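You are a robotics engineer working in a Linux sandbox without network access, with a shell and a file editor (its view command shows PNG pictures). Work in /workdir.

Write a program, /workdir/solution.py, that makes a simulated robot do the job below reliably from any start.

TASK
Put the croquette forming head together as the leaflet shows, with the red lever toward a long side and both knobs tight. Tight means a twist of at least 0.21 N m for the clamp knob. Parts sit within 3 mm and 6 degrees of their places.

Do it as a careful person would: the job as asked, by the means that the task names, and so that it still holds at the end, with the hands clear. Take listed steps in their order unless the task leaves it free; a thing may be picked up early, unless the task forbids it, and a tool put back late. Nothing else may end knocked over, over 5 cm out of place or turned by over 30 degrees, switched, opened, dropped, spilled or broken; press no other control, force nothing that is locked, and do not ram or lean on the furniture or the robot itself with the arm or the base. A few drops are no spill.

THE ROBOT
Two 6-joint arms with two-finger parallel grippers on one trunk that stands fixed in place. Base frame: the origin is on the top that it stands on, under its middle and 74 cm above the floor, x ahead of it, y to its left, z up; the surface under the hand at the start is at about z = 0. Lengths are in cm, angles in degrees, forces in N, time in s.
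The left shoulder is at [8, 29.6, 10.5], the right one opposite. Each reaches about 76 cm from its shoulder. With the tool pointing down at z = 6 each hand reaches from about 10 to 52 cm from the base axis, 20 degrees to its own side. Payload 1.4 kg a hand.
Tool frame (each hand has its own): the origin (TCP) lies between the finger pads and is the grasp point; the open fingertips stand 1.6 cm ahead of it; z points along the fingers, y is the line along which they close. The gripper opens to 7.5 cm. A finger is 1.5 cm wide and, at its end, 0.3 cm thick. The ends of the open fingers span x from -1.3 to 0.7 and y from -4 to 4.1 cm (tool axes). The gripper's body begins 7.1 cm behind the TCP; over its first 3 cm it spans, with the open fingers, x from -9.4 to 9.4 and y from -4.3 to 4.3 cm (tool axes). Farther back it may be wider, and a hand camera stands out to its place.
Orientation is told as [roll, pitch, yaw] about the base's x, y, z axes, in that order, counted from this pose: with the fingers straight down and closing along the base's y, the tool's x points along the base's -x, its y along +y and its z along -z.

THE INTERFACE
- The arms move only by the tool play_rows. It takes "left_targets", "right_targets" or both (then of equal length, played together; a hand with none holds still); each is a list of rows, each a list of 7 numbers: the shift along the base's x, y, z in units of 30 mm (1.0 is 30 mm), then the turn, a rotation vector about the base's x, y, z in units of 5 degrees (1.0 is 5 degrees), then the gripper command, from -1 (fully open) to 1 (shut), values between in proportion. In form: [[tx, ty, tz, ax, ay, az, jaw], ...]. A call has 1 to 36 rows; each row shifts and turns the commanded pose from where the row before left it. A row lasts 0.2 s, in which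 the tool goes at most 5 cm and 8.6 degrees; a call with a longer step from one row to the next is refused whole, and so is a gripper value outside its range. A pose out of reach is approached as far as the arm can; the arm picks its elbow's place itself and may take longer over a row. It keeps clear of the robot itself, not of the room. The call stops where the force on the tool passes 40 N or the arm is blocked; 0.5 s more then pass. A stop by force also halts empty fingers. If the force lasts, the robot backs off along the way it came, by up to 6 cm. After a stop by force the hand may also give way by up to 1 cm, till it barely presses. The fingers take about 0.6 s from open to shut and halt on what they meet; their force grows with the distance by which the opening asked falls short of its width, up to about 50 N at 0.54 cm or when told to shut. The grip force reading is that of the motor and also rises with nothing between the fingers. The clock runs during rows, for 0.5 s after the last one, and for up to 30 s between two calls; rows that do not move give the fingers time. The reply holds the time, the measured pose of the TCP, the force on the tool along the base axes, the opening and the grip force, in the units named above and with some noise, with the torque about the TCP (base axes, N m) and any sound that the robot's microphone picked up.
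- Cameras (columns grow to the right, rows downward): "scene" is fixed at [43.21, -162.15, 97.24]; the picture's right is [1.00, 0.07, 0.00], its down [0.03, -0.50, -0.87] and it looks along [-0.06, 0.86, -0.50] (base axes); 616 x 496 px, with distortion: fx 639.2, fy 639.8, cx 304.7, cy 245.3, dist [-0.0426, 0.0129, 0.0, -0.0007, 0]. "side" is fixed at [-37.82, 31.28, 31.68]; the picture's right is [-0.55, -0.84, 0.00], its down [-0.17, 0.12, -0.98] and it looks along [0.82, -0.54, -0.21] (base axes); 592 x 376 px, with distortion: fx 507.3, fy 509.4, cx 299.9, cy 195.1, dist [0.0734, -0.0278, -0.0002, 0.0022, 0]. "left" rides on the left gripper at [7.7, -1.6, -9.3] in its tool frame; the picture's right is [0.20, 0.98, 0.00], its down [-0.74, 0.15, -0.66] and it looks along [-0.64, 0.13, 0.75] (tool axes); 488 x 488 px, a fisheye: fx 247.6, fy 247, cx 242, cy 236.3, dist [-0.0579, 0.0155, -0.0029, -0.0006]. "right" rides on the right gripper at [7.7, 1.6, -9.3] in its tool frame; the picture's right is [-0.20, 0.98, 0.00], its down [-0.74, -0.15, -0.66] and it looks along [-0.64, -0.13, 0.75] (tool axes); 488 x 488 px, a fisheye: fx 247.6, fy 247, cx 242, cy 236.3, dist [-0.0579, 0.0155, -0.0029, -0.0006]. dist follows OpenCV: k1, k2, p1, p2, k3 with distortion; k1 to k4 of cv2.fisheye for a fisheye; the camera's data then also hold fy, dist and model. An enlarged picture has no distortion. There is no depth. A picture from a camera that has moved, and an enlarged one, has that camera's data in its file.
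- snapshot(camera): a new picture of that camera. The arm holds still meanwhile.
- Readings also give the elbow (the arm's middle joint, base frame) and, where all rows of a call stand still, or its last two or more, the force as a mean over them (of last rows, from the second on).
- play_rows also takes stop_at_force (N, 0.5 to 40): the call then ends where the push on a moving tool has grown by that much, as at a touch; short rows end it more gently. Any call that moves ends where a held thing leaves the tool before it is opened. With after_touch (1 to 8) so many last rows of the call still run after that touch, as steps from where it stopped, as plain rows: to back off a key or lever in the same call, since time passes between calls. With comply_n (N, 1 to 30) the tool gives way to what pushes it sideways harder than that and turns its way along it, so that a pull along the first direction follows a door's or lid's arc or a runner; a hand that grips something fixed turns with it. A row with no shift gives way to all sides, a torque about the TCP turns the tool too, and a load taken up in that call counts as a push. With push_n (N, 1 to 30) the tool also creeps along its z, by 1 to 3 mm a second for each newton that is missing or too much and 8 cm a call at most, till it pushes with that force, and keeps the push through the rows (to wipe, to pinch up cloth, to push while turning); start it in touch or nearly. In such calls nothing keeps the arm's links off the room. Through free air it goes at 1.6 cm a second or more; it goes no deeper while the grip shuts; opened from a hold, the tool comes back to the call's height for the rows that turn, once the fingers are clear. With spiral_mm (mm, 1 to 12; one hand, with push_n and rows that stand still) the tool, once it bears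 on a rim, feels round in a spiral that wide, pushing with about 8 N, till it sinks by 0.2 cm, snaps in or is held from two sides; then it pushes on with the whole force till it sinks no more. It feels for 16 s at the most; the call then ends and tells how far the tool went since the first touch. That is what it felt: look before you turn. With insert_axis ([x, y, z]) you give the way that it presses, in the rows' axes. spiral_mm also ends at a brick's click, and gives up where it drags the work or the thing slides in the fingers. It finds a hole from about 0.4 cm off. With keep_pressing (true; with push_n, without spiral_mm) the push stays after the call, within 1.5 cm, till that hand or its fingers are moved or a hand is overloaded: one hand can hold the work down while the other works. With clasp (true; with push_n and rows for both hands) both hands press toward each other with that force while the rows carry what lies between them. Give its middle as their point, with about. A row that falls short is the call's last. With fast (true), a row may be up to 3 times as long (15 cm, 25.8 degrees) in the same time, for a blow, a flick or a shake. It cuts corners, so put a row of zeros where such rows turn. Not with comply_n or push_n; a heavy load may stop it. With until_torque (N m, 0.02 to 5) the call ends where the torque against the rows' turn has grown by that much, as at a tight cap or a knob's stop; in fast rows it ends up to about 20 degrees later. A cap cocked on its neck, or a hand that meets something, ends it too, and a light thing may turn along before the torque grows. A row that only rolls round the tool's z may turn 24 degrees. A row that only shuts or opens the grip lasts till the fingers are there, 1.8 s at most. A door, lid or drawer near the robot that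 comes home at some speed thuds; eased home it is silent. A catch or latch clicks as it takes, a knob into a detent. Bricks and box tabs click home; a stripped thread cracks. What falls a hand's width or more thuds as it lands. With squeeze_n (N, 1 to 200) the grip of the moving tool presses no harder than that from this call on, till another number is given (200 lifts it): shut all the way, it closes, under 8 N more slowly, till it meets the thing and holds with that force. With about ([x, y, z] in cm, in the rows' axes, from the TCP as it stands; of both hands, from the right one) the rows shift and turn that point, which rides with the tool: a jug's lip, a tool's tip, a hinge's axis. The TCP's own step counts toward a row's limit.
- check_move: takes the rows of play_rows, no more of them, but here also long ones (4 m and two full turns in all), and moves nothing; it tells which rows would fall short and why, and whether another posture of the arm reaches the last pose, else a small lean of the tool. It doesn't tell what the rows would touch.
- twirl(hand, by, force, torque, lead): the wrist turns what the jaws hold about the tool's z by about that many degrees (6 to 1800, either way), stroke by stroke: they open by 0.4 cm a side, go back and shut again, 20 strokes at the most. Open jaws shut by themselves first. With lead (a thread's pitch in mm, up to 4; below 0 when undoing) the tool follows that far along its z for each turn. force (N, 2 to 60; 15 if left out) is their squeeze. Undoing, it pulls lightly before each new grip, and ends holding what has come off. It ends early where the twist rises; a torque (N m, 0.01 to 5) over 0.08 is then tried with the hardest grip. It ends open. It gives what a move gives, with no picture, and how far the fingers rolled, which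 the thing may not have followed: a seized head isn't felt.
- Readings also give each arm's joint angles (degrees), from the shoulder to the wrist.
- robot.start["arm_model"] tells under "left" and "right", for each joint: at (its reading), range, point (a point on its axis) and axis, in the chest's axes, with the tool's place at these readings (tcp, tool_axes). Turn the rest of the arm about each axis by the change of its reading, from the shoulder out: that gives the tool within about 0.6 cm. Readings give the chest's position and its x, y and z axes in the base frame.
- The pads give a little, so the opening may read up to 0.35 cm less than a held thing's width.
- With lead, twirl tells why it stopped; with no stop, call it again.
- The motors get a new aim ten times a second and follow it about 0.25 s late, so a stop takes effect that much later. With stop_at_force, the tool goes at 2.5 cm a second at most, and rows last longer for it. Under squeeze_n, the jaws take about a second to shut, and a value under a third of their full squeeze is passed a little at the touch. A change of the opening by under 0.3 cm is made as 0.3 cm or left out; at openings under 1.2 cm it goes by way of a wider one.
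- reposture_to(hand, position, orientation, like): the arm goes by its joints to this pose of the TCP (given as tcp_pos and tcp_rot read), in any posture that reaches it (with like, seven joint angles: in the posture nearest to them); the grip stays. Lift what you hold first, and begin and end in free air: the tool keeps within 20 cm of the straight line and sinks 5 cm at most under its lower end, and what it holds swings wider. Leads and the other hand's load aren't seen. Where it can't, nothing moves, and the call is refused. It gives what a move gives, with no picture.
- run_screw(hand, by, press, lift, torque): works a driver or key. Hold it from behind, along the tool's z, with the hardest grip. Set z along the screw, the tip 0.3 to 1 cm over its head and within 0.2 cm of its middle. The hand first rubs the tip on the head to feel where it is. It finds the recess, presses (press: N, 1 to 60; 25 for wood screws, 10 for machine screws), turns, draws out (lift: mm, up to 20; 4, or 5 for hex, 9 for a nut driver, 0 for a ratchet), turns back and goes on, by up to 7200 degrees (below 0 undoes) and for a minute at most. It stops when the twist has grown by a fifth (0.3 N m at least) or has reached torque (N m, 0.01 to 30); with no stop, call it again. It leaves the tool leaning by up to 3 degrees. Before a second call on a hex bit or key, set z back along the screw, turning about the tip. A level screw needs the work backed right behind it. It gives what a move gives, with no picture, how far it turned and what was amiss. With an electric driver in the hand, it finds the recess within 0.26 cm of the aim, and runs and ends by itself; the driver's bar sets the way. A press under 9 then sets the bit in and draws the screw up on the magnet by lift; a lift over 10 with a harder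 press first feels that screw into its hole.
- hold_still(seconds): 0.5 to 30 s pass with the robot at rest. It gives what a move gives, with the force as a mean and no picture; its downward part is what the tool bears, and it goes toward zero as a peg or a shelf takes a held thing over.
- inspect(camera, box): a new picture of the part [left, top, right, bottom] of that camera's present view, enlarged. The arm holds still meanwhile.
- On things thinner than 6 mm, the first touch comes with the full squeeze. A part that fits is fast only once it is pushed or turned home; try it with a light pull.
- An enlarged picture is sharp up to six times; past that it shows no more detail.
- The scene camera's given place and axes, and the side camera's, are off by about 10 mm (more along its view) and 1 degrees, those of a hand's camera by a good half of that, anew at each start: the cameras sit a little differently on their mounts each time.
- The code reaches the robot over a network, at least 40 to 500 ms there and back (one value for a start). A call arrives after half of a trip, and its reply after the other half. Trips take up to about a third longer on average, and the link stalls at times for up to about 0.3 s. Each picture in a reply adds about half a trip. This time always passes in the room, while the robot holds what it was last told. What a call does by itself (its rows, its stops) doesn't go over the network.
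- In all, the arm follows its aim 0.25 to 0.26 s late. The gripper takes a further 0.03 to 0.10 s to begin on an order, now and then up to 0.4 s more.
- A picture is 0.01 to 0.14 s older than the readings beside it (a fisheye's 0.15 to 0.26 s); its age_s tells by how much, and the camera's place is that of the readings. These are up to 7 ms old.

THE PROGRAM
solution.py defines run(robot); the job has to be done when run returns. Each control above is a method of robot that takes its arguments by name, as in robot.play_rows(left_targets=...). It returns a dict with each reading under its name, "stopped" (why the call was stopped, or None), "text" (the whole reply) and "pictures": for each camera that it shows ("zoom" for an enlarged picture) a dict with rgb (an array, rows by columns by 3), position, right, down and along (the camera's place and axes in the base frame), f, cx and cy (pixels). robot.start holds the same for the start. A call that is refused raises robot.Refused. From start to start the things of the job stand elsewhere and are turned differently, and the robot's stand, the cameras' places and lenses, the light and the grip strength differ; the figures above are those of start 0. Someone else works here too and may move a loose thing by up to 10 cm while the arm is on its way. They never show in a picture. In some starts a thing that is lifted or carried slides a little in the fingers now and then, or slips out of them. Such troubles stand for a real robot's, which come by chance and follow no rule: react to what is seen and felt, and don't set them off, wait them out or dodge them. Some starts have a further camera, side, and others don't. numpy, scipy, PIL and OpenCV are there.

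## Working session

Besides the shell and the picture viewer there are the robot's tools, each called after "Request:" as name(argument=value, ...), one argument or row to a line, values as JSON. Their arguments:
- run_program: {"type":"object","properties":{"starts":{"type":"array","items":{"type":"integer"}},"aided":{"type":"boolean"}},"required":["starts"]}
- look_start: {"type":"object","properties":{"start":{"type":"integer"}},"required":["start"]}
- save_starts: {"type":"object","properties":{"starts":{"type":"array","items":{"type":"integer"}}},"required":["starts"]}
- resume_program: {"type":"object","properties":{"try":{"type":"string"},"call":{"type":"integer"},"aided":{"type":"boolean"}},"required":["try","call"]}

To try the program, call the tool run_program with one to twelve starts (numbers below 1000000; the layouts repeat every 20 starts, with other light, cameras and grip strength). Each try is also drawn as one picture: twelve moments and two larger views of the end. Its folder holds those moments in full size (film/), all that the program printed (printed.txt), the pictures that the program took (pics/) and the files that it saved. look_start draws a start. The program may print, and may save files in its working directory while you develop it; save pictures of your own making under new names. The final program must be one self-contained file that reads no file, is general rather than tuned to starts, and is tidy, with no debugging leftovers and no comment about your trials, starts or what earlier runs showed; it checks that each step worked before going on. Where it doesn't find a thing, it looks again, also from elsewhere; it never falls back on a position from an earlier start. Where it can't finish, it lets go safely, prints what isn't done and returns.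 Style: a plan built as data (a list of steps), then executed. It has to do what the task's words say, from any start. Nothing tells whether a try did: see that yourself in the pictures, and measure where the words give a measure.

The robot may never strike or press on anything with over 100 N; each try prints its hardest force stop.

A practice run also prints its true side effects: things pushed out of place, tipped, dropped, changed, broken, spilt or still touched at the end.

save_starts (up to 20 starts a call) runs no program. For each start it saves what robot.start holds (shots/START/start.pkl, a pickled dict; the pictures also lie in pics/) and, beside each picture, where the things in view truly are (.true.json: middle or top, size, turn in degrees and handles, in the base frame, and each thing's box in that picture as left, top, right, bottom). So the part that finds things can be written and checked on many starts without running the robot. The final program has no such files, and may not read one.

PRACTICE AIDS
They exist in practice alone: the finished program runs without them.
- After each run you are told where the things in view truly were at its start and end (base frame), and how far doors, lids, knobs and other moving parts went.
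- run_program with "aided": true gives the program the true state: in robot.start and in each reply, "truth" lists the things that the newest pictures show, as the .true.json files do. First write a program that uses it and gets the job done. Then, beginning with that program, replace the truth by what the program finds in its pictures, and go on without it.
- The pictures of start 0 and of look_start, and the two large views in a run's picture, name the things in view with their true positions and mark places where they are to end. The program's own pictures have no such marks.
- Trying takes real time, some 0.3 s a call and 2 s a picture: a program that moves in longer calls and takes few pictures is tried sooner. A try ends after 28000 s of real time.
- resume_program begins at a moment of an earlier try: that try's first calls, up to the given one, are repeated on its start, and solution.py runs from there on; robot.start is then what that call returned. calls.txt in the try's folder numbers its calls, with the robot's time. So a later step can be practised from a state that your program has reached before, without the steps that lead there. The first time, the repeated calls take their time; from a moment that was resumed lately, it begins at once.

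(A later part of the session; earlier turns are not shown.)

```bash
cd /workdir && cat src/job.py src/hand.py
```

```text
# ---------------------------------------------------------------- fitting parts

HOVER = 0.4
PROBES = [(0, 0, 0)] * 2 + [(*polar(r, a), 0) for r, turns in ((0.08, (0, 180, 90, 270)), (0.15, (45, 225, 135, 315))) for a in turns]
MATING = {"jaw": [PIN, (*JAW_TIP, 0)], "ring": [(3.1, 0, 0), (-3.1, 0, 0)], "bridge": [(STUD_X, 0, 0), (-STUD_X, 0, 0)]}
SLACK = {"jaw": 1.0, "ring": 1.6, "bridge": 1.0, "sleeve": 1.2, "knob": 0.8, "nozzle": 0.7, "tube": 1.0}


def misalignment(kind, miss):
    """How far the part's holes and edges are off sideways, measured against the play that they have."""
    points = np.array(MATING.get(kind, [(0, 0, 0)]), float)
    return np.hypot(*(miss[:3] + np.cross(miss[3:], points))[:, :2].T).max() / SLACK[kind]


def look_at_seat(arm, bench, part):
    plate = bench.plate.points()
    near = np.linalg.norm(plate[:, :2] - part.middle()[:2], axis=1) < 8.5
    return arm.look_at(np.vstack([part.points(), plate[near]]))


class Fitter:
    """Carries out the Fitting steps."""

    def __init__(self, hand):
        self.hand, self.arm, self.bench = hand, hand.arm, hand.bench

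    def fetch(self, step, wary):
        """Take up a part for the step, by way of a nearer spot if need be; gives its seat."""
        arm, bench = self.arm, self.bench
        parts = [p for p in bench.loose(step.kind) if p.points()[:, 2].min() > 1.0] or bench.loose(step.kind)
        if not parts:
            raise Trouble(f"no {step.kind} was found")
        for _ in range(5):
            grasp, direct = choose_grasp(arm, bench, parts, [bench.plate.T @ seat for seat in step.seats], step.depth + 1.2)
            if grasp is NO_GRASP:
                break
            self.hand.pick(grasp, wary)
            if direct:
                return inv(bench.plate.T) @ grasp.target
            self.hand.set_down(grasp.target)
        for part in parts:
            bench.forget(part)
        bench.bad_grasps.clear()
        raise Trouble(f"the hand cannot get at the {step.kind}")

    def line_up(self, step, seat):
        """Bring the held part to rest just over the seat; gives the seat's pose as last seen."""
        arm, hand, part, lift = self.arm, self.hand, self.hand.part, pose(p=(step.depth + HOVER) * UP)
        target = self.bench.plate.T @ seat
        for look in range(7):
            if look:
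                arm.settle(target @ lift @ inv(hand.hold), 0.6)
            part.T = arm.tool() @ hand.hold
            view = look_at_seat(arm, self.bench, part)
            hand.sight_held(view)
            target = self.bench.sight_guides(view, step.onto) @ seat
            if arm.margin(target @ inv(hand.hold)) < 0 or self.bench.relief(part).clearance(
                    apply(target @ inv(hand.hold), hand_points(round(arm.opening(), 1))), 0.0) < -0.5:
                raise Trouble(f"the {part.kind} has slid too far in the fingers")
            miss = gap(target @ lift, part.T)
            if part.kind not in PERIODS:
                target, miss[5] = target @ flat(0, 0, np.degrees(miss[5])), 0
            if look and misalignment(part.kind, miss) < 0.07 + 0.01 * look and abs(miss[2]) < 0.3:
                break
        return target

    def level(self, target):
        """How high the held part is over the target."""
        return gap(target, self.arm.tool() @ self.hand.hold)[2]

    def enter(self, step, seat):
        """Get the held part started on its guides, trying a little to each side if it lands on them."""
        arm = self.arm
        over = max(step.depth + HOVER, STUD_TOP - seat[2, 3]) + 1.0
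        self.hand.carry(raised(self.bench.plate.T @ seat, over) @ inv(self.hand.hold))
        for aside in PROBES:
            target = self.line_up(step, seat @ pose(p=np.add(step.bias, aside)))
            above, wanted = arm.goal(), step.depth - (0.95 if step.kind == "jaw" else 0.7)
            arm.move(raised(above, wanted - self.level(target), target[:3, 2]), 0.4)
            if self.level(target) < wanted + 0.35:
                return target
            arm.move(raised(above, 0.8))
        raise Trouble(f"the {step.kind} does not go on")

    def insert(self, target):
        """Take the part down to its seat, shaking it loose where it catches; tells whether it got there."""
        arm, level, catches = self.arm, self.level(target), 0
        bottom = raised(arm.goal(), -level, target[:3, 2])
        while catches < 4:
            wanted = max(level - 2.0, -0.25 - 0.15 * catches)
            arm.move(raised(bottom, wanted, target[:3, 2]), 0.4)
            level = self.level(target)
            if level > wanted + 0.5:
                catches += 1
                arm.play_joints(arm.shake(raised(bottom, max(wanted, level - 0.9), target[:3, 2])))
                level = self.level(target)
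            if level < 0.25 + 0.07 * catches:
                return True
        return False

    def draw_off(self, step, target):
        """Take a part that has jammed back off its guides."""
        self.arm.move(raised(self.arm.tool(), step.depth + HOVER + 1.0 - self.level(target), target[:3, 2]), 0.4)
        self.hand.sight_held(self.hand.look_at_held())

    def check_seat(self, step, part, seat):
        """See where the part has ended up; it counts as fitted only if that is its seat."""
        bench, spread, swing = self.bench, [0.2, 0.2, 0.3, 0.04, 0.04, 0.05], 0.06 * (part.kind in PERIODS)
        part.T = bench.plate.T @ seat
        view = look_at_seat(self.arm, bench, part)
        bodies, middle = about_middle(part.kind, bench.sight_assembly(view) @ seat)
        fit = seek(view, bodies, middle, spread, bench.bodies(part), 0.3, swing)
        if fit.share < 0.55:
            fits = [seek(view, bodies, raised(middle, level), spread, bench.bodies(part), 1.0, 4 * swing)
                    for level in np.arange(0, step.depth + 0.3, 0.35)]
            fit = max([fit] + [f for f in fits if f.share > fit.share + 0.08], key=lambda f: f.share)
        shift, sight_line = fit.X[:3, 3] - middle[:3, 3], unit(middle[:3, 3] - view.T[:3, 3])
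        shift -= 0.5 * (shift @ sight_line) * sight_line
        if fit.share < 0.4:
            bench.forget(part)
            raise Trouble(f"the {part.kind} is not at its place")
        if np.linalg.norm(shift) > 0.28 or np.linalg.norm(gap(middle, fit.X)[3:]) > np.radians(5):
            part.T = fit.X @ bodies[0][1]
            raise Trouble(f"the {part.kind} does not sit right")
        part.seat = seat

    def fit(self, step, wary):
        seat = self.fetch(step, wary)
        part = self.hand.part
        for last_try in (False, False, True):
            target = self.enter(step, seat)
            if self.insert(target) or last_try:
                break
            self.draw_off(step, target)
        self.hand.let_go()
        self.check_seat(step, part, seat)
        return part


# ---------------------------------------------------------------- screwing the knobs down

# Torques (N m) beyond what the hand feels when it turns a free knob.
SNUG, TIGHT, TIGHT_ENOUGH = 0.11, 0.39, 0.28
RUNNING_SQUEEZE, FULL_SQUEEZE = 20, 200
MOST_TURNS = 10


class Screwer:
    """Carries out the Screwing steps."""

    def __init__(self, hand):
        self.hand, self.arm, self.bench = hand, hand.arm, hand.bench

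    def sight_knob(self, knob, seat):
        """Look at a knob on its stud; gives its height above the seat."""
        bench = self.bench
        view = look_at_seat(self.arm, bench, knob)
        target = bench.sight_assembly(view, knob) @ seat
        expected = raised(target, knob.seat[2, 3] - seat[2, 3])
        fit = seek(view, [(knob.shape, np.eye(4))], expected, [0.05, 0.05, 0.3, 0.02, 0.02, 0.1], bench.bodies(knob), 0.1, 0)
        if fit.share < 0.4:
            bench.forget(knob)
            raise Trouble("the knob is not on its stud")
        height = gap(target, fit.X)[2]
        knob.seat, knob.T = raised(seat, max(height, 0)), fit.X
        return height

    def take(self, knob, seat, hand, squeeze):
        """Shut the fingers on the knob; gives the pose of its foot."""
        arm = self.arm
        for _ in range(3):
            arm.settle(pose(p=knob.T[:3, 3]) @ hand, 0.3)
            self.sight_knob(knob, seat)
            foot = pose(p=knob.T[:3, 3])
            if np.linalg.norm(gap(foot @ hand, arm.tool())[:3] * [1, 0.6, 0.6]) < 0.22:
                break
        arm.grip(0.0, squeeze_n=squeeze)
        if not self.hand.has(GRIPS["knob"]):
            raise Trouble("the fingers missed the knob")
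        return foot

    def run_down(self, foot, stroke):
        """Turn the knob through one stroke; gives the torque at its end, or infinity if that rose on the way."""
        try:
            self.arm.play(paced([self.arm.goal()] + [foot @ hand for hand in stroke[1:]], 3.0), until_torque=0.12)
        except Halted:
            return np.inf
        return self.arm.twist()

    def tighten(self, foot, stroke, idle):
        """Turn the knob a few degrees at a time; tells whether it took the full torque."""
        torques = [0.0] * 4
        for turned in range(3, STROKE_STEP * (len(stroke) - 1) + 1, 3):
            self.arm.play([foot @ flat(0, 0, -turned) @ stroke[0]] * 2)
            torques.append(self.arm.twist() - idle)
            if np.mean(torques[-2:]) > TIGHT:
                return True
        return np.mean(torques[-5:]) > TIGHT_ENOUGH

    def swing_to(self, foot, stroke, start):
        """Take the open fingers round the knob to that pose of the stroke."""
        arm = self.arm
        now = int(np.argmin([np.linalg.norm(gap(foot @ hand, arm.tool())[3:]) for hand in stroke]))
        way = stroke[start:now][::-1] if start < now else stroke[min(now + 1, start):start + 1]
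        arm.play(paced([arm.goal()] + [raised(foot @ hand, 0.3) for hand in way], 3.0))

    def screw(self, step):
        arm, rise = self.arm, GRIPS["knob"].rise
        knob = min((p for p in self.bench.fitted() if p.kind == "knob"), key=lambda p: np.linalg.norm(gap(p.seat, step.seat)[:3]))
        stroke = best_stroke(arm, self.bench, knob)
        middle, idling, snug = max(0, len(stroke) // 2 - 3), [], False
        self.hand.reach(raised(pose(p=knob.T[:3, 3]) @ stroke[0], rise), KNOB_OPENING)
        for _ in range(MOST_TURNS * 360 // (STROKE_STEP * (len(stroke) - 1))):
            idle, tight = np.median(idling or [0.05]), False
            try:
                if snug:
                    foot = self.take(knob, step.seat, stroke[middle], FULL_SQUEEZE)
                    snug, tight = False, self.tighten(foot, stroke[middle:middle + 7], idle)
                else:
                    foot = self.take(knob, step.seat, stroke[0], RUNNING_SQUEEZE)
                    idling.append(self.run_down(foot, stroke))
                    snug = idling[-1] > idle + SNUG
                    idling = [torque for torque in idling if torque < 0.3]
            finally:
                arm.grip(KNOB_OPENING, squeeze_n=FULL_SQUEEZE)
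            if tight:
                arm.lift(rise + 0.5)
                if self.sight_knob(knob, step.seat) > 0.5:
                    raise Trouble("the knob is stiff but not down")
                return knob
            self.swing_to(foot, stroke, middle if snug else 0)
        raise Trouble("the knob does not get tight")


# ---------------------------------------------------------------- working through the plan

ATTEMPTS = 7


class Job:
    def __init__(self, robot):
        self.arm = Arm(robot)
        self.bench = Bench(self.arm.chain.base)
        self.scout, self.hand = Scout(self.arm, self.bench), Hand(self.arm, self.bench)
        self.fitter, self.screwer = Fitter(self.hand), Screwer(self.hand)
        self.done = {}

    def pending(self):
        """The steps that are not done, or whose part is no longer in place."""
        return [step for step in PLAN if self.done.get(step.name) not in self.bench.fitted()]

    def take_stock(self, step, troubled):
        """Make sure that the hand is empty and the map is good enough for the step."""
        where = self.arm.tool()[:3, 3]
        self.hand.free()
        if not self.bench.parts:
            self.scout.survey()
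        elif troubled:
            self.scout.find_plate_again()
            self.scout.search(where)
        if isinstance(step, Fitting) and not self.bench.loose(step.kind):
            self.scout.search(self.bench.plate.middle())

    def work(self):
        failures, troubled = Counter(), False
        while self.pending():
            step = self.pending()[0]
            try:
                self.take_stock(step, troubled)
                self.done[step.name] = self.fitter.fit(step, not troubled) if isinstance(step, Fitting) else self.screwer.screw(step)
                troubled = False
            except Trouble as trouble:
                print(f"{step.name}: {trouble}")
                failures[step.name] += 1
                troubled = True
                if failures[step.name] == ATTEMPTS:
                    return

    def withdraw(self):
        """End with the hand empty and away from the work."""
        for _ in range(3):
            with suppress(Trouble):
                self.hand.free()
                self.scout.go(self.arm.station(-20, 22, 16))
                return


def run(robot):
    park_left_arm(robot)
    job = Job(robot)
    try:
        job.work()
    finally:
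        job.withdraw()
    left = [step.name for step in job.pending()]
    print("Not done: " + "; ".join(left) if left else "The forming head is put together.")


# ---------------------------------------------------------------- picking up and setting down

IN_HAND = np.array([0.15, 0.05, 0.15, 0.012, 0.025, 0.04])
UPSIDE_DOWN_HANDICAP = 0.1
BACK_OFF = pose(p=(0, 0, -2.5))
SIDESTEPS = [np.r_[polar(r, a), 0.7] for r in (0, 0.7, 1.4, 2.0) for a in range(0, 360, 30)]


def likely_holds(hold, point):
    """The hold once the fingers have centred the part's point: with its sides pressed flat to the pads, or not."""
    squaring = np.arcsin(hold[1, 2]) * unit(cross((0, 1, 0), hold[:3, 2]))
    return [pose(R, apply(hold, point) * (1, 0, 1) - R @ point) for R in (turn(squaring) @ hold[:3, :3], hold[:3, :3])]


class Hand:
    """The gripper with the part that it holds by a grip; hold is that part's pose in the tool's frame."""

    def __init__(self, arm, bench):
        self.arm, self.bench = arm, bench
        self.part, self.grip, self.hold, self.doubt, self.share = None, None, None, None, 0.0

    def reach(self, T, opening):
        self.arm.travel(self.arm.within_reach(T), self.bench.skyline(), opening)

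    def carry(self, T):
        self.doubt = np.diag(IN_HAND ** 2)
        self.arm.travel(self.arm.within_reach(T), self.bench.skyline(self.part), 0.0, apply(self.hold, self.part.shape.points[::3]))

    def has(self, grip):
        """Whether the fingers stand as far apart as they do in that grip."""
        return -0.5 < self.arm.opening() - grip.width < 0.3

    def sight_loose(self, part, first=False):
        """Look at a loose part from close by and note where it lies, unless it is hidden from there."""
        if screened(self.arm, self.bench.relief(part), self.arm.tool(), part) > 0.6:
            return
        view, before = self.arm.look_at(part.points()), part.T
        poses = [before, overturned(part.kind, before)] if first and part.kind in TWO_ENDED else [before]
        fits = [seek_part(view, part.kind, T, self.bench.bodies(part), 2.0 if first else 1.0) for T in poses]
        fit = max(fits, key=lambda fit: fit.share + UPSIDE_DOWN_HANDICAP * (fit.X[2, 2] < -0.5))
        if fit.share < 0.45:
            raise Trouble(f"the {part.kind} is not where it was")
        part.T = fit.X
        if before[:3, 2] @ part.T[:3, 2] < 0:
            raise Overturned(f"the {part.kind} is the other way round")

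    def look_at_held(self):
        return self.arm.look_at(apply(self.arm.tool() @ self.hold, self.part.shape.points), least=100)

    def slid_hold(self, view, others):
        """Of the ways in which the part can have slid or swung in the fingers, the one that the picture shows."""
        pad = pose(p=GRIP_POINT - (0, 0, 0.7))
        swings = [pad @ pose(turn(np.radians([0, pitch, spin]))) @ inv(pad) @ self.hold
                  for pitch in range(-24, 25, 4) for spin in (range(-18, 19, 6) if self.part.kind == "jaw" else [0])]
        grid, eye = lattice((1.0, 0.125), None, (1.25, 0.125), None, None, None), inv(self.arm.mount)
        found = [(best_shift(view, [(self.part.shape, hold)], eye, grid, others, blur=4), hold) for hold in swings]
        (X, _), hold = max(found, key=lambda f: f[0][1])
        return self.arm.mount @ X @ hold

    def sight_held(self, view):
        """Note how the part sits in the hand."""
        part, eye, hold = self.part, inv(self.arm.mount), self.hold
        others = [(shape, inv(view.T) @ B) for shape, B in self.bench.bodies(part)]
        behind = Edges(view, others, np.eye(4), most=2000).seen(np.eye(4))
        fit = fit_edges(view, [(part.shape, hold)], eye, self.doubt, others, reach=12, rivals=behind)
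        if fit.share < self.share - 0.08:
            slid = self.slid_hold(view, others)
            second = fit_edges(view, [(part.shape, slid)], eye, 2 * IN_HAND, others, reach=12, rivals=behind)
            if second.share > fit.share + 0.05:
                fit, hold, self.doubt = second, slid, np.diag(IN_HAND ** 2)
        if fit.share < 0.4 or not self.has(self.grip):
            raise Trouble(f"the {part.kind} is not in the hand as it should be")
        self.hold, self.share = self.arm.mount @ fit.X @ hold, fit.share
        self.doubt = np.linalg.inv(np.linalg.inv(self.doubt) + fit.info) + np.diag((IN_HAND / 4) ** 2)
        part.T = view.tool @ self.hold

    def close_on(self, grasp, wary):
        """Steer the open fingers onto the part by sight and shut them; when wary, check its neighbours first."""
        arm, part, grip = self.arm, grasp.part, grasp.grip
        self.reach(arm.above(part.T @ grasp.hand, 3.0) @ BACK_OFF, grip.width + PICK_GAP)
        if wary and self.bench.review([arm.look()]):
            raise Trouble("something has been moved")
        self.sight_loose(part, first=True)
        for _ in range(4):
            arm.settle(arm.above(part.T @ grasp.hand, grip.rise), 0.6)
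            self.sight_loose(part)
            if np.linalg.norm(gap(arm.above(part.T @ grasp.hand, grip.rise), arm.tool())[:3] * [1, 0.6, 0.4]) < 0.18:
                break
        T, tipped = part.T @ grasp.hand, abs(arm.tool()[2, 1])
        if tipped > 0.15:  # the lower finger rises as the hand closes, which makes room to go deeper
            arm.lower(T)
            arm.grip(grip.width + 0.6)
        if arm.lower(raised(T, -tipped)) < 0.5 + tipped:
            arm.grip(0.0)
        if arm.asked or not self.has(grip):
            self.bench.bad_grasps.append(T)
            arm.grip(grip.width + PICK_GAP)
            arm.lift(grip.rise + 1.0)
            raise Trouble(f"the fingers missed the {part.kind}")

    def lift_clear(self, rise):
        """Raise the held part over its neighbours; off the table it first draws away from them, so as not to catch on one."""
        arm, relief = self.arm, self.bench.relief(self.part)
        points = apply(arm.tool() @ self.hold, self.part.shape.points)
        if points[:, 2].min() < 1.0:
            both = np.vstack([points, apply(arm.tool(), hand_points(round(arm.opening(), 1)))])
            step = max(SIDESTEPS, key=lambda step: sum(relief.clearance(both + step, room) > 0 for room in (0.25, 0.75, 1.25)))
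            if step[:2].any():
                arm.move(arm.within_reach(pose(p=step) @ arm.goal()), 0.4)
                points += step
        arm.lift(max(rise, 1.0 - relief.clearance(points, 1.0)))

    def pick(self, grasp, wary):
        arm, part = self.arm, grasp.part
        try:
            self.close_on(grasp, wary)
        except Trouble as trouble:
            if not isinstance(trouble, (Unreachable, Overturned)):
                self.bench.forget(part)
            raise
        holds = likely_holds(inv(arm.tool()) @ part.T, apply(grasp.hand, GRIP_POINT))
        self.part, self.grip, self.hold, self.doubt, self.share = part, grasp.grip, holds[0], np.diag(IN_HAND ** 2), 0.65
        self.lift_clear(grasp.grip.rise)
        arm.move(arm.within_reach(arm.goal() @ BACK_OFF))
        view = self.look_at_held()
        self.hold = max(holds, key=lambda hold: fit_edges(view, [(part.shape, hold)], inv(arm.mount), IN_HAND, reach=12).share)
        self.sight_held(view)

    def let_go(self):
        self.arm.grip(self.grip.width + RELEASE_GAP)
        self.part = None
        self.arm.lift(self.grip.rise + 0.5)

    def set_down(self, target):
        """Stand the held part on the table."""
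        arm, part = self.arm, self.part
        self.carry(raised(target @ inv(self.hold), 2.0) @ BACK_OFF)
        with suppress(Trouble):
            self.sight_held(self.look_at_held())
        T = target @ inv(self.hold)
        arm.settle(raised(T, 1.0), 0.6)
        arm.touch_down(2.8)
        part.T = laid_flat(part.kind, target)
        self.let_go()

    def free(self):
        """Get the hand empty: put aside what it holds, or note that the part has slipped out."""
        arm, part = self.arm, self.part
        if part is None:
            return
        arm.grip(0.0, squeeze_n=200)
        if arm.opening() < 0.4:
            self.part = None
            self.bench.forget(part)
            return
        self.lift_clear(0.5)
        relief, opening = self.bench.relief(part), self.grip.width + RELEASE_GAP
        for tilt in tilts_of(part.kind):
            spots = [T @ flat(0, 0, twin) for T in free_spots(arm, self.bench, part, tilt) for twin in self.grip.twins]
            costs = [awkwardness(arm, relief, T @ inv(self.hold), opening, 2.0) for T in spots]
            if np.isfinite(costs).any():
                return self.set_down(spots[int(np.argmin(costs))])
        raise Trouble(f"there is no room to put the {part.kind} down")
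```

```bash
cd /workdir && cat src/arm.py src/bench.py
```

```text
# ---------------------------------------------------------------- the arm

class Trouble(Exception):
    """A step did not go as it should."""


class Halted(Trouble):
    """The robot ended a move early."""


class Overturned(Trouble):
    """A part turns out to lie the other way round."""


class Unreachable(Trouble):
    """The arm cannot get to a pose."""

    def __init__(self):
        super().__init__("a pose is out of reach")


class Relief:
    """The height of whatever stands on the table, cell by cell."""

    CELL, CORNER, SIZE = 0.25, np.array([-30.0, -90.0]), (580, 520)

    def __init__(self, bodies, floor=0.0):
        self.heights, self.grown = np.full(self.SIZE, floor, np.float32), {}
        tiers = [apply(T, np.c_[outline, np.full(len(outline), z)])
                 for shape, T in bodies for slab in shape.slabs for z, outline in slab.tiers()]
        tiers = [(points[:, 2].max(), points) for points in tiers]
        for points in (apply(T, shape.points) for shape, T in bodies if has_fallen(T)):
            tiers.append((points[:, 2].max(), points[ConvexHull(points[:, :2]).vertices]))
        for height, outline in sorted(tiers, key=lambda tier: tier[0]):
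            cells = np.round((outline[:, :2] - self.CORNER) / self.CELL * 16).astype(np.int32)
            cv2.fillPoly(self.heights, [cells], max(float(height), floor), shift=4)

    def under(self, P, margin):
        """The greatest height within the margin around each point."""
        if margin not in self.grown:
            size = 2 * round(margin / self.CELL) + 1
            self.grown[margin] = cv2.dilate(self.heights, cv2.getStructuringElement(cv2.MORPH_ELLIPSE, (size, size)))
        ij = np.clip(((P[:, :2] - self.CORNER) / self.CELL + 0.5).astype(int), 0, np.array(self.SIZE[::-1]) - 1)
        return self.grown[margin][ij[:, 1], ij[:, 0]]

    def clearance(self, P, margin):
        return float((P[:, 2] - self.under(P, margin)).min())


def read_pose(reply, side):
    turned = Rotation.from_euler("xyz", reply[side + "_tcp_rot"], degrees=True).as_matrix()
    return pose(turned @ DOWN_AXES, reply[side + "_tcp_pos"])


def rows_along(poses, jaw):
    return [[*map(float, np.r_[(B[:3, 3] - A[:3, 3]) / 3, np.degrees(turn_of(B[:3, :3] @ A[:3, :3].T)) / 5, jaw])]
            for A, B in zip(poses[:-1], poses[1:])]


def between(A, B, t):
    return pose(turn(t * turn_of(B[:3, :3] @ A[:3, :3].T)) @ A[:3, :3], A[:3, 3] + t * (B[:3, 3] - A[:3, 3]))


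def paced(poses, speed):
    """The path through the poses as one pose per row, eased at both ends; speed is in cm per row."""
    steps = [max(np.linalg.norm(B[:3, 3] - A[:3, 3]) / speed, np.linalg.norm(gap(A, B)[3:]) / np.radians(7.0))
             for A, B in zip(poses[:-1], poses[1:])]
    ends = np.r_[0, np.cumsum(steps)]
    if ends[-1] < 1e-6:
        return poses[-1:]
    n = int(np.ceil(ends[-1] + 1.2))
    shares = np.minimum(1.0, 0.4 * np.minimum(np.arange(n) + 1, n - np.arange(n)))
    places = np.interp(np.cumsum(shares) / shares.sum() * ends[-1], ends, np.arange(len(ends)))
    legs = np.minimum(places.astype(int), len(poses) - 2)
    return [between(poses[i], poses[i + 1], at - i) for i, at in zip(legs, places)]


class Arm:
    """The right arm with its camera.

    Poses are the readings as corrected by the joints' offsets. They fit the pictures, but all lie beside the base
    frame by the same small shift, which matters only for how far the arm reaches.
    """

    SHAKE = np.radians([1.0, 1.0, -1.0, 1.0, 1.0, 1.0])
    HEADROOM, ELBOWROOM, EASY_ELBOW = 3.2, 2.0, 44.0
    # The trim is how far the command lies beyond the aim (cm and radians), to make up for sag and friction.
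    LEAST_TRIM, MOST_TRIM = np.array([[-1.3, -1.3, -0.8, -0.1, -0.1, -0.1], [1.3, 1.3, 1.6, 0.1, 0.1, 0.1]])

    def __init__(self, robot):
        self.robot, self.reply = robot, robot.start
        self.chain = Chain(robot.start, "right")
        self.aim, self.trim = self.read(), np.zeros(6)
        self.lens = View(robot.start["pictures"]["right"])
        self.given_mount = inv(self.aim) @ self.lens.read
        self.mount, self.offsets, self.shift = self.given_mount, np.zeros(6), np.zeros(3)
        self.asked = FULL_OPENING
        self.stands = Relief([(stands_shape(self.chain.base), np.eye(4))])

    def read(self):
        return read_pose(self.reply, "right")

    def true(self, read):
        return self.chain.forward(self.chain.inverse(read) + self.offsets)

    def tool(self):
        return self.true(self.read())

    def goal(self):
        return self.true(self.aim)

    def opening(self):
        return self.reply["right_grip_width"]

    def joints(self, T):
        return self.chain.inverse(T) - self.offsets

    def postures(self, T):
        """The joints' angles at T, as they read and as they are."""
        return np.array([self.joints(T), self.chain.inverse(pose(p=self.shift) @ T)])

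    def margin(self, T):
        return self.chain.margins(self.postures(T)).min()

    def reaches(self, T):
        """Whether the arm gets to T, however the hand may have to roll."""
        return self.chain.margins(self.postures(T))[:, :5].min() > 1.5

    def stretch(self, T):
        """Degrees by which the elbow is too straight; there the joints' friction reads as a great force."""
        return max(0.0, self.EASY_ELBOW - np.degrees(self.postures(T)[:, 2].min()))

    def polar(self, p):
        """Azimuth and distance of a point from the arm's base."""
        x, y = p[:2] - self.chain.base[:2]
        return np.degrees(np.arctan2(y, x)), np.hypot(x, y)

    def station(self, azimuth, radius, z, lean=0.0, spin=0.0):
        T = tool_pose(self.chain.base + np.r_[polar(radius, azimuth), z], azimuth, lean)
        return T @ pose(about_z(-spin))

    def easiest(self, poses):
        """The first of the poses that the arm takes with ease, or else the one that strains it least."""
        strains = []
        for T in poses:
            strains.append((self.stretch(T) if self.reaches(T) else np.inf, T))
            if strains[-1][0] < 4:
                break
        return min(strains, key=lambda strain: strain[0])[1]

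    def within_reach(self, T):
        """T, leaned outward as far as it takes to reach it."""
        across = about_z(self.polar(T[:3, 3])[0])[:, 1]
        T = self.easiest(pose(turn(-np.radians(lean) * across) @ T[:3, :3], T[:3, 3]) for lean in range(40))
        if not self.reaches(T):
            raise Unreachable
        return T

    def above(self, T, rise, sway=0.5):
        """T raised, and drawn in toward the arm's base by up to sway times the rise if that is easier."""
        inward = np.r_[polar(-rise, self.polar(T[:3, 3])[0]), 0]
        return self.easiest(pose(T[:3, :3], T[:3, 3] + rise * UP + share * inward) for share in np.arange(0, sway + 0.01, 0.1))

    def play_joints(self, path, **options):
        if self.chain.margins(path[-1]).min() < -3:
            raise Unreachable
        poses = [self.aim] + [self.chain.forward(q) for q in path]
        rows = rows_along(poses, np.clip(1 - 2 * self.asked / FULL_OPENING, -1, 1))
        for i in range(0, len(rows), 36):
            try:
                self.reply = self.robot.play_rows(right_targets=rows[i:i + 36], **options)
            except self.robot.Refused as refusal:
                raise Trouble(f"a move was refused ({refusal})") from None
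            self.aim = poses[min(i + 36, len(rows))]
            if self.reply["stopped"] or "out of reach" in self.reply["text"]:
                self.aim, self.trim = self.read(), np.zeros(6)
                raise Halted(f"the arm stopped ({self.reply['stopped'] or 'it fell short'})")

    def play(self, poses, **options):
        self.play_joints([self.joints(T) for T in poses], **options)

    def move(self, T, speed=1.0):
        self.play(paced([self.goal(), T], speed) + [T])

    def grip(self, opening, **options):
        self.asked = opening
        self.play([self.goal()], **options)

    def shake(self, T, size=0.9):
        """Joint angles for a fading shake about T, which takes the friction out of the joints."""
        return [self.joints(T) + self.SHAKE * s * (-1) ** k for k, s in enumerate(np.linspace(size, 0, 10))]

    def settle(self, T, drop=0.0):
        """Come to rest at T, from drop above it."""
        above = self.above(T, drop)
        path = [self.joints(P) for P in paced([self.goal(), above], 1.0)] + self.shake(above)
        self.play_joints(path + [self.joints(P) for P in paced([above, T, T], 0.3) + [T]])
        short = np.r_[(self.aim - self.read())[:3, 3], gap(self.read(), self.aim)[3:]]
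        more = np.clip(self.trim + 0.6 * short, self.LEAST_TRIM, self.MOST_TRIM) - self.trim
        self.aim, self.trim = pose(p=-more[:3]) @ self.aim @ pose(turn(-more[3:])), self.trim + more

    def lower(self, T):
        """Go down to T in stages, each from where the hand has really got to; gives the height still missing."""
        self.move(raised(T, 0.6), 0.6)
        for _ in range(2):
            short = self.tool()[2, 3] - T[2, 3]
            if short > 0.1:
                self.move(raised(self.goal(), -min(short, 0.9)), 0.3)
        return self.tool()[2, 3] - T[2, 3]

    def touch_down(self, most):
        """Go down step by step until the hand stays behind its aim, then ease off."""
        top, height = self.goal(), self.tool()[2, 3]
        for depth in np.arange(0.4, most, 0.4):
            self.move(raised(top, -depth), 0.3)
            lag = depth - height + self.tool()[2, 3]
            if lag > 0.6:
                self.move(raised(top, lag - depth - 0.25))
                return

    def lift(self, rise):
        self.move(self.within_reach(self.above(self.goal(), rise)), 0.8)

    def twist(self):
        """The torque (N m) that resists a clockwise turn of the hand."""
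        return self.reply["right_ft_torque"][2]

    def route(self, stops, relief, points):
        """Poses along the joints' way through the stops, each high enough to clear everything."""
        poses = []
        for a, b in zip(stops[:-1], stops[1:]):
            n = 2 + int(np.degrees(np.abs((b - a) * [2, 1, 1, 1, 1, 0.7]).max()) / 3)
            poses += [self.chain.forward(q + self.offsets) for q in np.linspace(a, b, n)]
        lifts = np.zeros(len(poses))
        for _ in range(3):
            lack = np.array([self.HEADROOM - relief.clearance(apply(T, points), self.ELBOWROOM) for T in poses]).clip(0)
            apart = np.abs(np.arange(len(lack)) - np.arange(len(lack))[:, None])
            lack = (lack - 0.4 * (apart - 1).clip(0)).max(1)
            lifts += lack
            if lifts.max() > 15:
                return None
            if lack.max() < 0.1:
                break
            try:
                poses = [self.within_reach(raised(T, lift)) for T, lift in zip(poses, lack)]
            except Unreachable:
                return None
        return poses if all(self.stands.clearance(apply(T, points), 0.0) > 0 for T in poses) else None

    def travel(self, T, relief, opening, load=np.zeros((0, 3))):
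        """Go up, set the fingers, go across and down to T; load holds points on what is carried (tool frame)."""
        points = np.vstack([hand_points(round(max(opening, self.opening()), 1)), load])
        a, b = self.joints(self.goal()), self.joints(T)
        hub = self.joints(self.station(20, 28, 12))[:5]
        for stops in ([a, b], [a, np.r_[hub, a[5]], np.r_[hub, b[5]], b]):
            way = self.route(stops, relief, points)
            if way:
                path = paced([self.goal(), way[0]], 1.5) + way[:1]
                if opening != self.asked:
                    self.play(path)
                    path, self.asked = [], opening
                self.play(path + paced(way, 3.0) + way[-1:] + paced([way[-1], T], 1.5) + [T])
                return
        raise Unreachable

    def look(self, box=None):
        """A picture from the hand's camera: the whole, or the part box enlarged."""
        if box is None:
            view = View(self.robot.snapshot(camera="right")["pictures"]["right"])
        else:
            view = View(self.robot.inspect(camera="right", box=[int(v) for v in box])["pictures"]["zoom"])
        view.joints, view.opening = self.chain.inverse(self.read()), self.opening()
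        return self.place_camera(view)

    def look_at(self, points, least=120):
        """An enlarged picture of the points (base frame), as far as they lie well within the lens's circle."""
        uv = self.lens.project(apply(inv(self.tool() @ self.mount), points))
        centre = np.array([self.lens.cx, self.lens.cy])
        inner = np.linalg.norm(uv - centre, axis=1) < 175
        uv = uv[inner] if inner.any() else centre[None]
        middle, half = (uv.min(0) + uv.max(0)) / 2, max(np.ptp(uv, axis=0).max() + 36, least) / 2
        while np.hypot(*(np.abs(middle - centre) + half)) > 215:
            middle, half = middle + 0.02 * (centre - middle), 0.98 * half
        return self.look(np.r_[middle - half, middle + half])

    def place_camera(self, view):
        view.tool = self.chain.forward(view.joints + self.offsets)
        view.T = view.tool @ self.mount
        view.hidden = [(gripper_shape(view.opening), inv(self.mount))]
        return view

    def calibrate(self, sightings, fingers, plate):
        """Fit the joints' offsets and the camera's mount to sightings of the plate and of the fingers."""
        def weights(fit, floor):
            return np.linalg.cholesky(np.linalg.inv(np.linalg.inv(fit.info + 1e-3 * np.eye(6)) + np.diag(np.square(floor)))).T

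        plate_weights = [weights(fit, [0.12, 0.12, 0.12, 0.004, 0.004, 0.004]) for _, fit in sightings]
        finger_weights = [weights(fit, [0.01, 0.01, 0.01, 0.002, 0.002, 0.002]) for fit in fingers]

        def misses(x):
            mount, placed = nudge(self.given_mount, x[6:12]), plate @ flat(*x[12:])
            parts = [x[:6] / np.radians([1, 3, 3, 3, 3, 3]), x[6:9] / 0.5, x[9:12] / 0.01]
            parts += [W @ gap(fit.X, inv(mount)) for fit, W in zip(fingers, finger_weights)]
            parts += [W @ gap(fit.X, inv(self.chain.forward(q + x[:6]) @ mount) @ placed)
                      for (q, fit), W in zip(sightings, plate_weights)]
            return np.concatenate(parts)

        x = np.zeros(15)
        for loss in ("soft_l1", "cauchy"):
            x = least_squares(misses, x, loss=loss, f_scale=2.0, x_scale="jac").x
        self.offsets, self.mount = x[:6], nudge(self.given_mount, x[6:12])
        over_plate = self.station(*self.polar(plate[:3, 3]), 5)
        self.shift = (over_plate - self.true(over_plate))[:3, 3] * (1, 1, 0)
        return plate @ flat(*x[12:])


def park_left_arm(robot):
    """Swing the left arm out to its own side, where it is in nobody's way."""
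    chain = Chain(robot.start, "left")
    start = read_pose(robot.start, "left")
    x, y, _ = start[:3, 3] - chain.base
    way = [start] + [tool_pose(chain.base + np.r_[polar(17, a), 14], a) for a in np.linspace(np.degrees(np.arctan2(y, x)), 90, 12)]
    way.append(tool_pose(chain.base + (0, 32, 15), 90))
    robot.play_rows(left_targets=rows_along([start] + paced(way, 2.5), -1.0))


# ---------------------------------------------------------------- the map of the table

COUNTS = {"plate": 1, "ring": 1, "bridge": 1, "jaw": 6, "nozzle": 1, "knob": 2, "tube": 1, "sleeve": 2}
TALLEST_PART = 4.5
Evidence = namedtuple("Evidence", "weight share T")


class Part:
    """A thing on the table; once it is fitted, seat is its place in the plate's frame."""

    def __init__(self, kind, T):
        self.kind, self.shape, self.T, self.seat = kind, SHAPES[kind], T, None

    def middle(self):
        return apply(self.T, middle_of(self.kind))

    def points(self):
        return apply(self.T, self.shape.points)


def is_free(relief, kind, T):
    """Whether next to nothing else stands where the part would."""
    inner = middle_of(kind) + 0.8 * (SHAPES[kind].points[::8] - middle_of(kind))
    return np.mean(relief.under(apply(T, inner), 0.0) > 0.1) < 0.1


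def same_place(kind, A, B):
    near = np.linalg.norm(apply(A, middle_of(kind)) - apply(B, middle_of(kind))) < 0.8 and A[:3, 2] @ B[:3, 2] > 0.98
    return near and (kind not in PERIODS or abs(wrap(yaw_of(A) - yaw_of(B), PERIODS[kind])) < 10)


class Bench:
    """What stands where; used holds points at which there is known to be table."""

    def __init__(self, base):
        self.fixtures, self.parts = [(stands_shape(base), np.eye(4))], []
        self.used, self.struck, self.bad_grasps = [], [], []

    @property
    def plate(self):
        return self.of("plate")[0]

    def of(self, kind):
        return [p for p in self.parts if p.kind == kind]

    def loose(self, kind):
        return [p for p in self.of(kind) if p.seat is None]

    def fitted(self):
        return [p for p in self.parts if p.seat is not None and p.kind != "plate"]

    def missing(self):
        return [kind for kind, count in COUNTS.items() if len(self.of(kind)) < count]

    def bodies(self, *without):
        return self.fixtures + [(p.shape, p.T) for p in self.parts if p not in without]

    def relief(self, *without):
        return Relief(self.bodies(*without))

    def skyline(self, carried=None):
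        """What the hand has to pass over: the known things, and any part that could stand anywhere."""
        return Relief(self.bodies(carried)[1:], TALLEST_PART if self.parts else STUD_TOP - 1.5)

    def add(self, kind, T):
        part = Part(kind, T)
        part.seat = np.eye(4) if kind == "plate" else None
        self.parts.append(part)
        self.used.append(part.points()[::10, :2])
        return part

    def forget(self, part):
        self.parts = [p for p in self.parts if p is not part]
        self.struck.append(part)

    def strikes(self, kind, T):
        """How often such a part has been struck off the map at that place."""
        return sum(p.kind == kind and same_place(kind, p.T, T) for p in self.struck)

    def put_plate(self, T):
        for part in self.parts:
            if part.seat is not None:
                part.T = laid_flat("plate", T) @ part.seat

    def sight_assembly(self, view, without=None):
        """The plate's frame as the picture shows it, going by the plate and all that is fitted to it."""
        fixed = [self.plate] + [p for p in self.fitted() if p is not without]
        fit = seek(view, [(p.shape, p.seat) for p in fixed], self.plate.T, CALIBRATED, self.bodies(*fixed))
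        if fit.share < 0.4:
            raise Trouble("the base plate is not where it was")
        self.put_plate(fit.X)
        return fit.X

    def sight_guides(self, view, kind):
        """The plate's frame, going in the end only by the parts of one kind, which are to guide the next."""
        frame, eye = self.sight_assembly(view), inv(view.T)
        guides = [p for p in self.of(kind) if p.seat is not None]
        others = [(p.shape, eye @ (p.T if p.seat is None else frame @ p.seat)) for p in self.parts if p not in guides]
        spread = [0.1, 0.1, 0.02, 0.001, 0.001, 0.01]
        return view.T @ fit_edges(view, [(p.shape, p.seat) for p in guides], eye @ frame, spread, others, reach=8).X

    def evidence(self, views, kind, T, *without):
        """How much the pictures show of the place T, how well they agree that such a part is there, and its pose."""
        votes, bodies, enough = [], self.bodies(*without), min(450, 0.3 * len(SHAPES[kind].points))
        for view in views:
            distance = np.linalg.norm(apply(T, middle_of(kind)) - view.T[:3, 3])
            if distance < 42:
                fit = fit_part(view, kind, T, others=bodies, reach=max(6, 200 / distance))
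                votes.append((min(1.0, (25 / distance) ** 2) * min(1.0, fit.count / enough) ** 2, fit))
        weight = sum(w for w, _ in votes)
        if weight == 0:
            return Evidence(0.0, 0.0, T)
        best = max(votes, key=lambda v: v[0] * v[1].share)[1]
        return Evidence(weight, sum(w * fit.share for w, fit in votes) / weight, laid_flat(kind, best.X))

    def review(self, views):
        """Strike those loose parts off the map that the pictures show to be gone; tells whether there were any."""
        looked = [(p, self.evidence(views, p.kind, p.T, p)) for p in self.parts if p.seat is None]
        gone = [part for part, seen in looked if seen.weight > 0.7 and seen.share < 0.33]
        for part in gone:
            self.forget(part)
        return bool(gone)

    def detect(self, views, least, fallen_too):
        """Add those of the missing parts that the pictures show with at least so much support."""
        guesses = {kind: [] for kind in self.missing()}
        for overhead in map(Overhead, views if guesses else []):
            for kind in guesses:
                for tilt in tilts_of(kind) if fallen_too else [0]:
                    guesses[kind] += overhead.matches(kind, 10 if 0 < tilt < 180 else COUNTS[kind] + 4, tilt)
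        for kind in guesses:
            relief, candidates = self.relief(), []
            for _, T in sorted(guesses[kind], key=lambda m: -m[0]):
                if is_free(relief, kind, T) and not any(same_place(kind, T, U) for _, U in candidates):
                    seen = self.evidence(views, kind, T)
                    candidates.append((seen.share * seen.weight / (seen.weight + 0.2), seen.T))
            for support, T in sorted(candidates, key=lambda c: 0.1 * self.strikes(kind, c[1]) - c[0]):
                if support > least and kind in self.missing() and is_free(self.relief(), kind, T):
                    self.add(kind, T)
```

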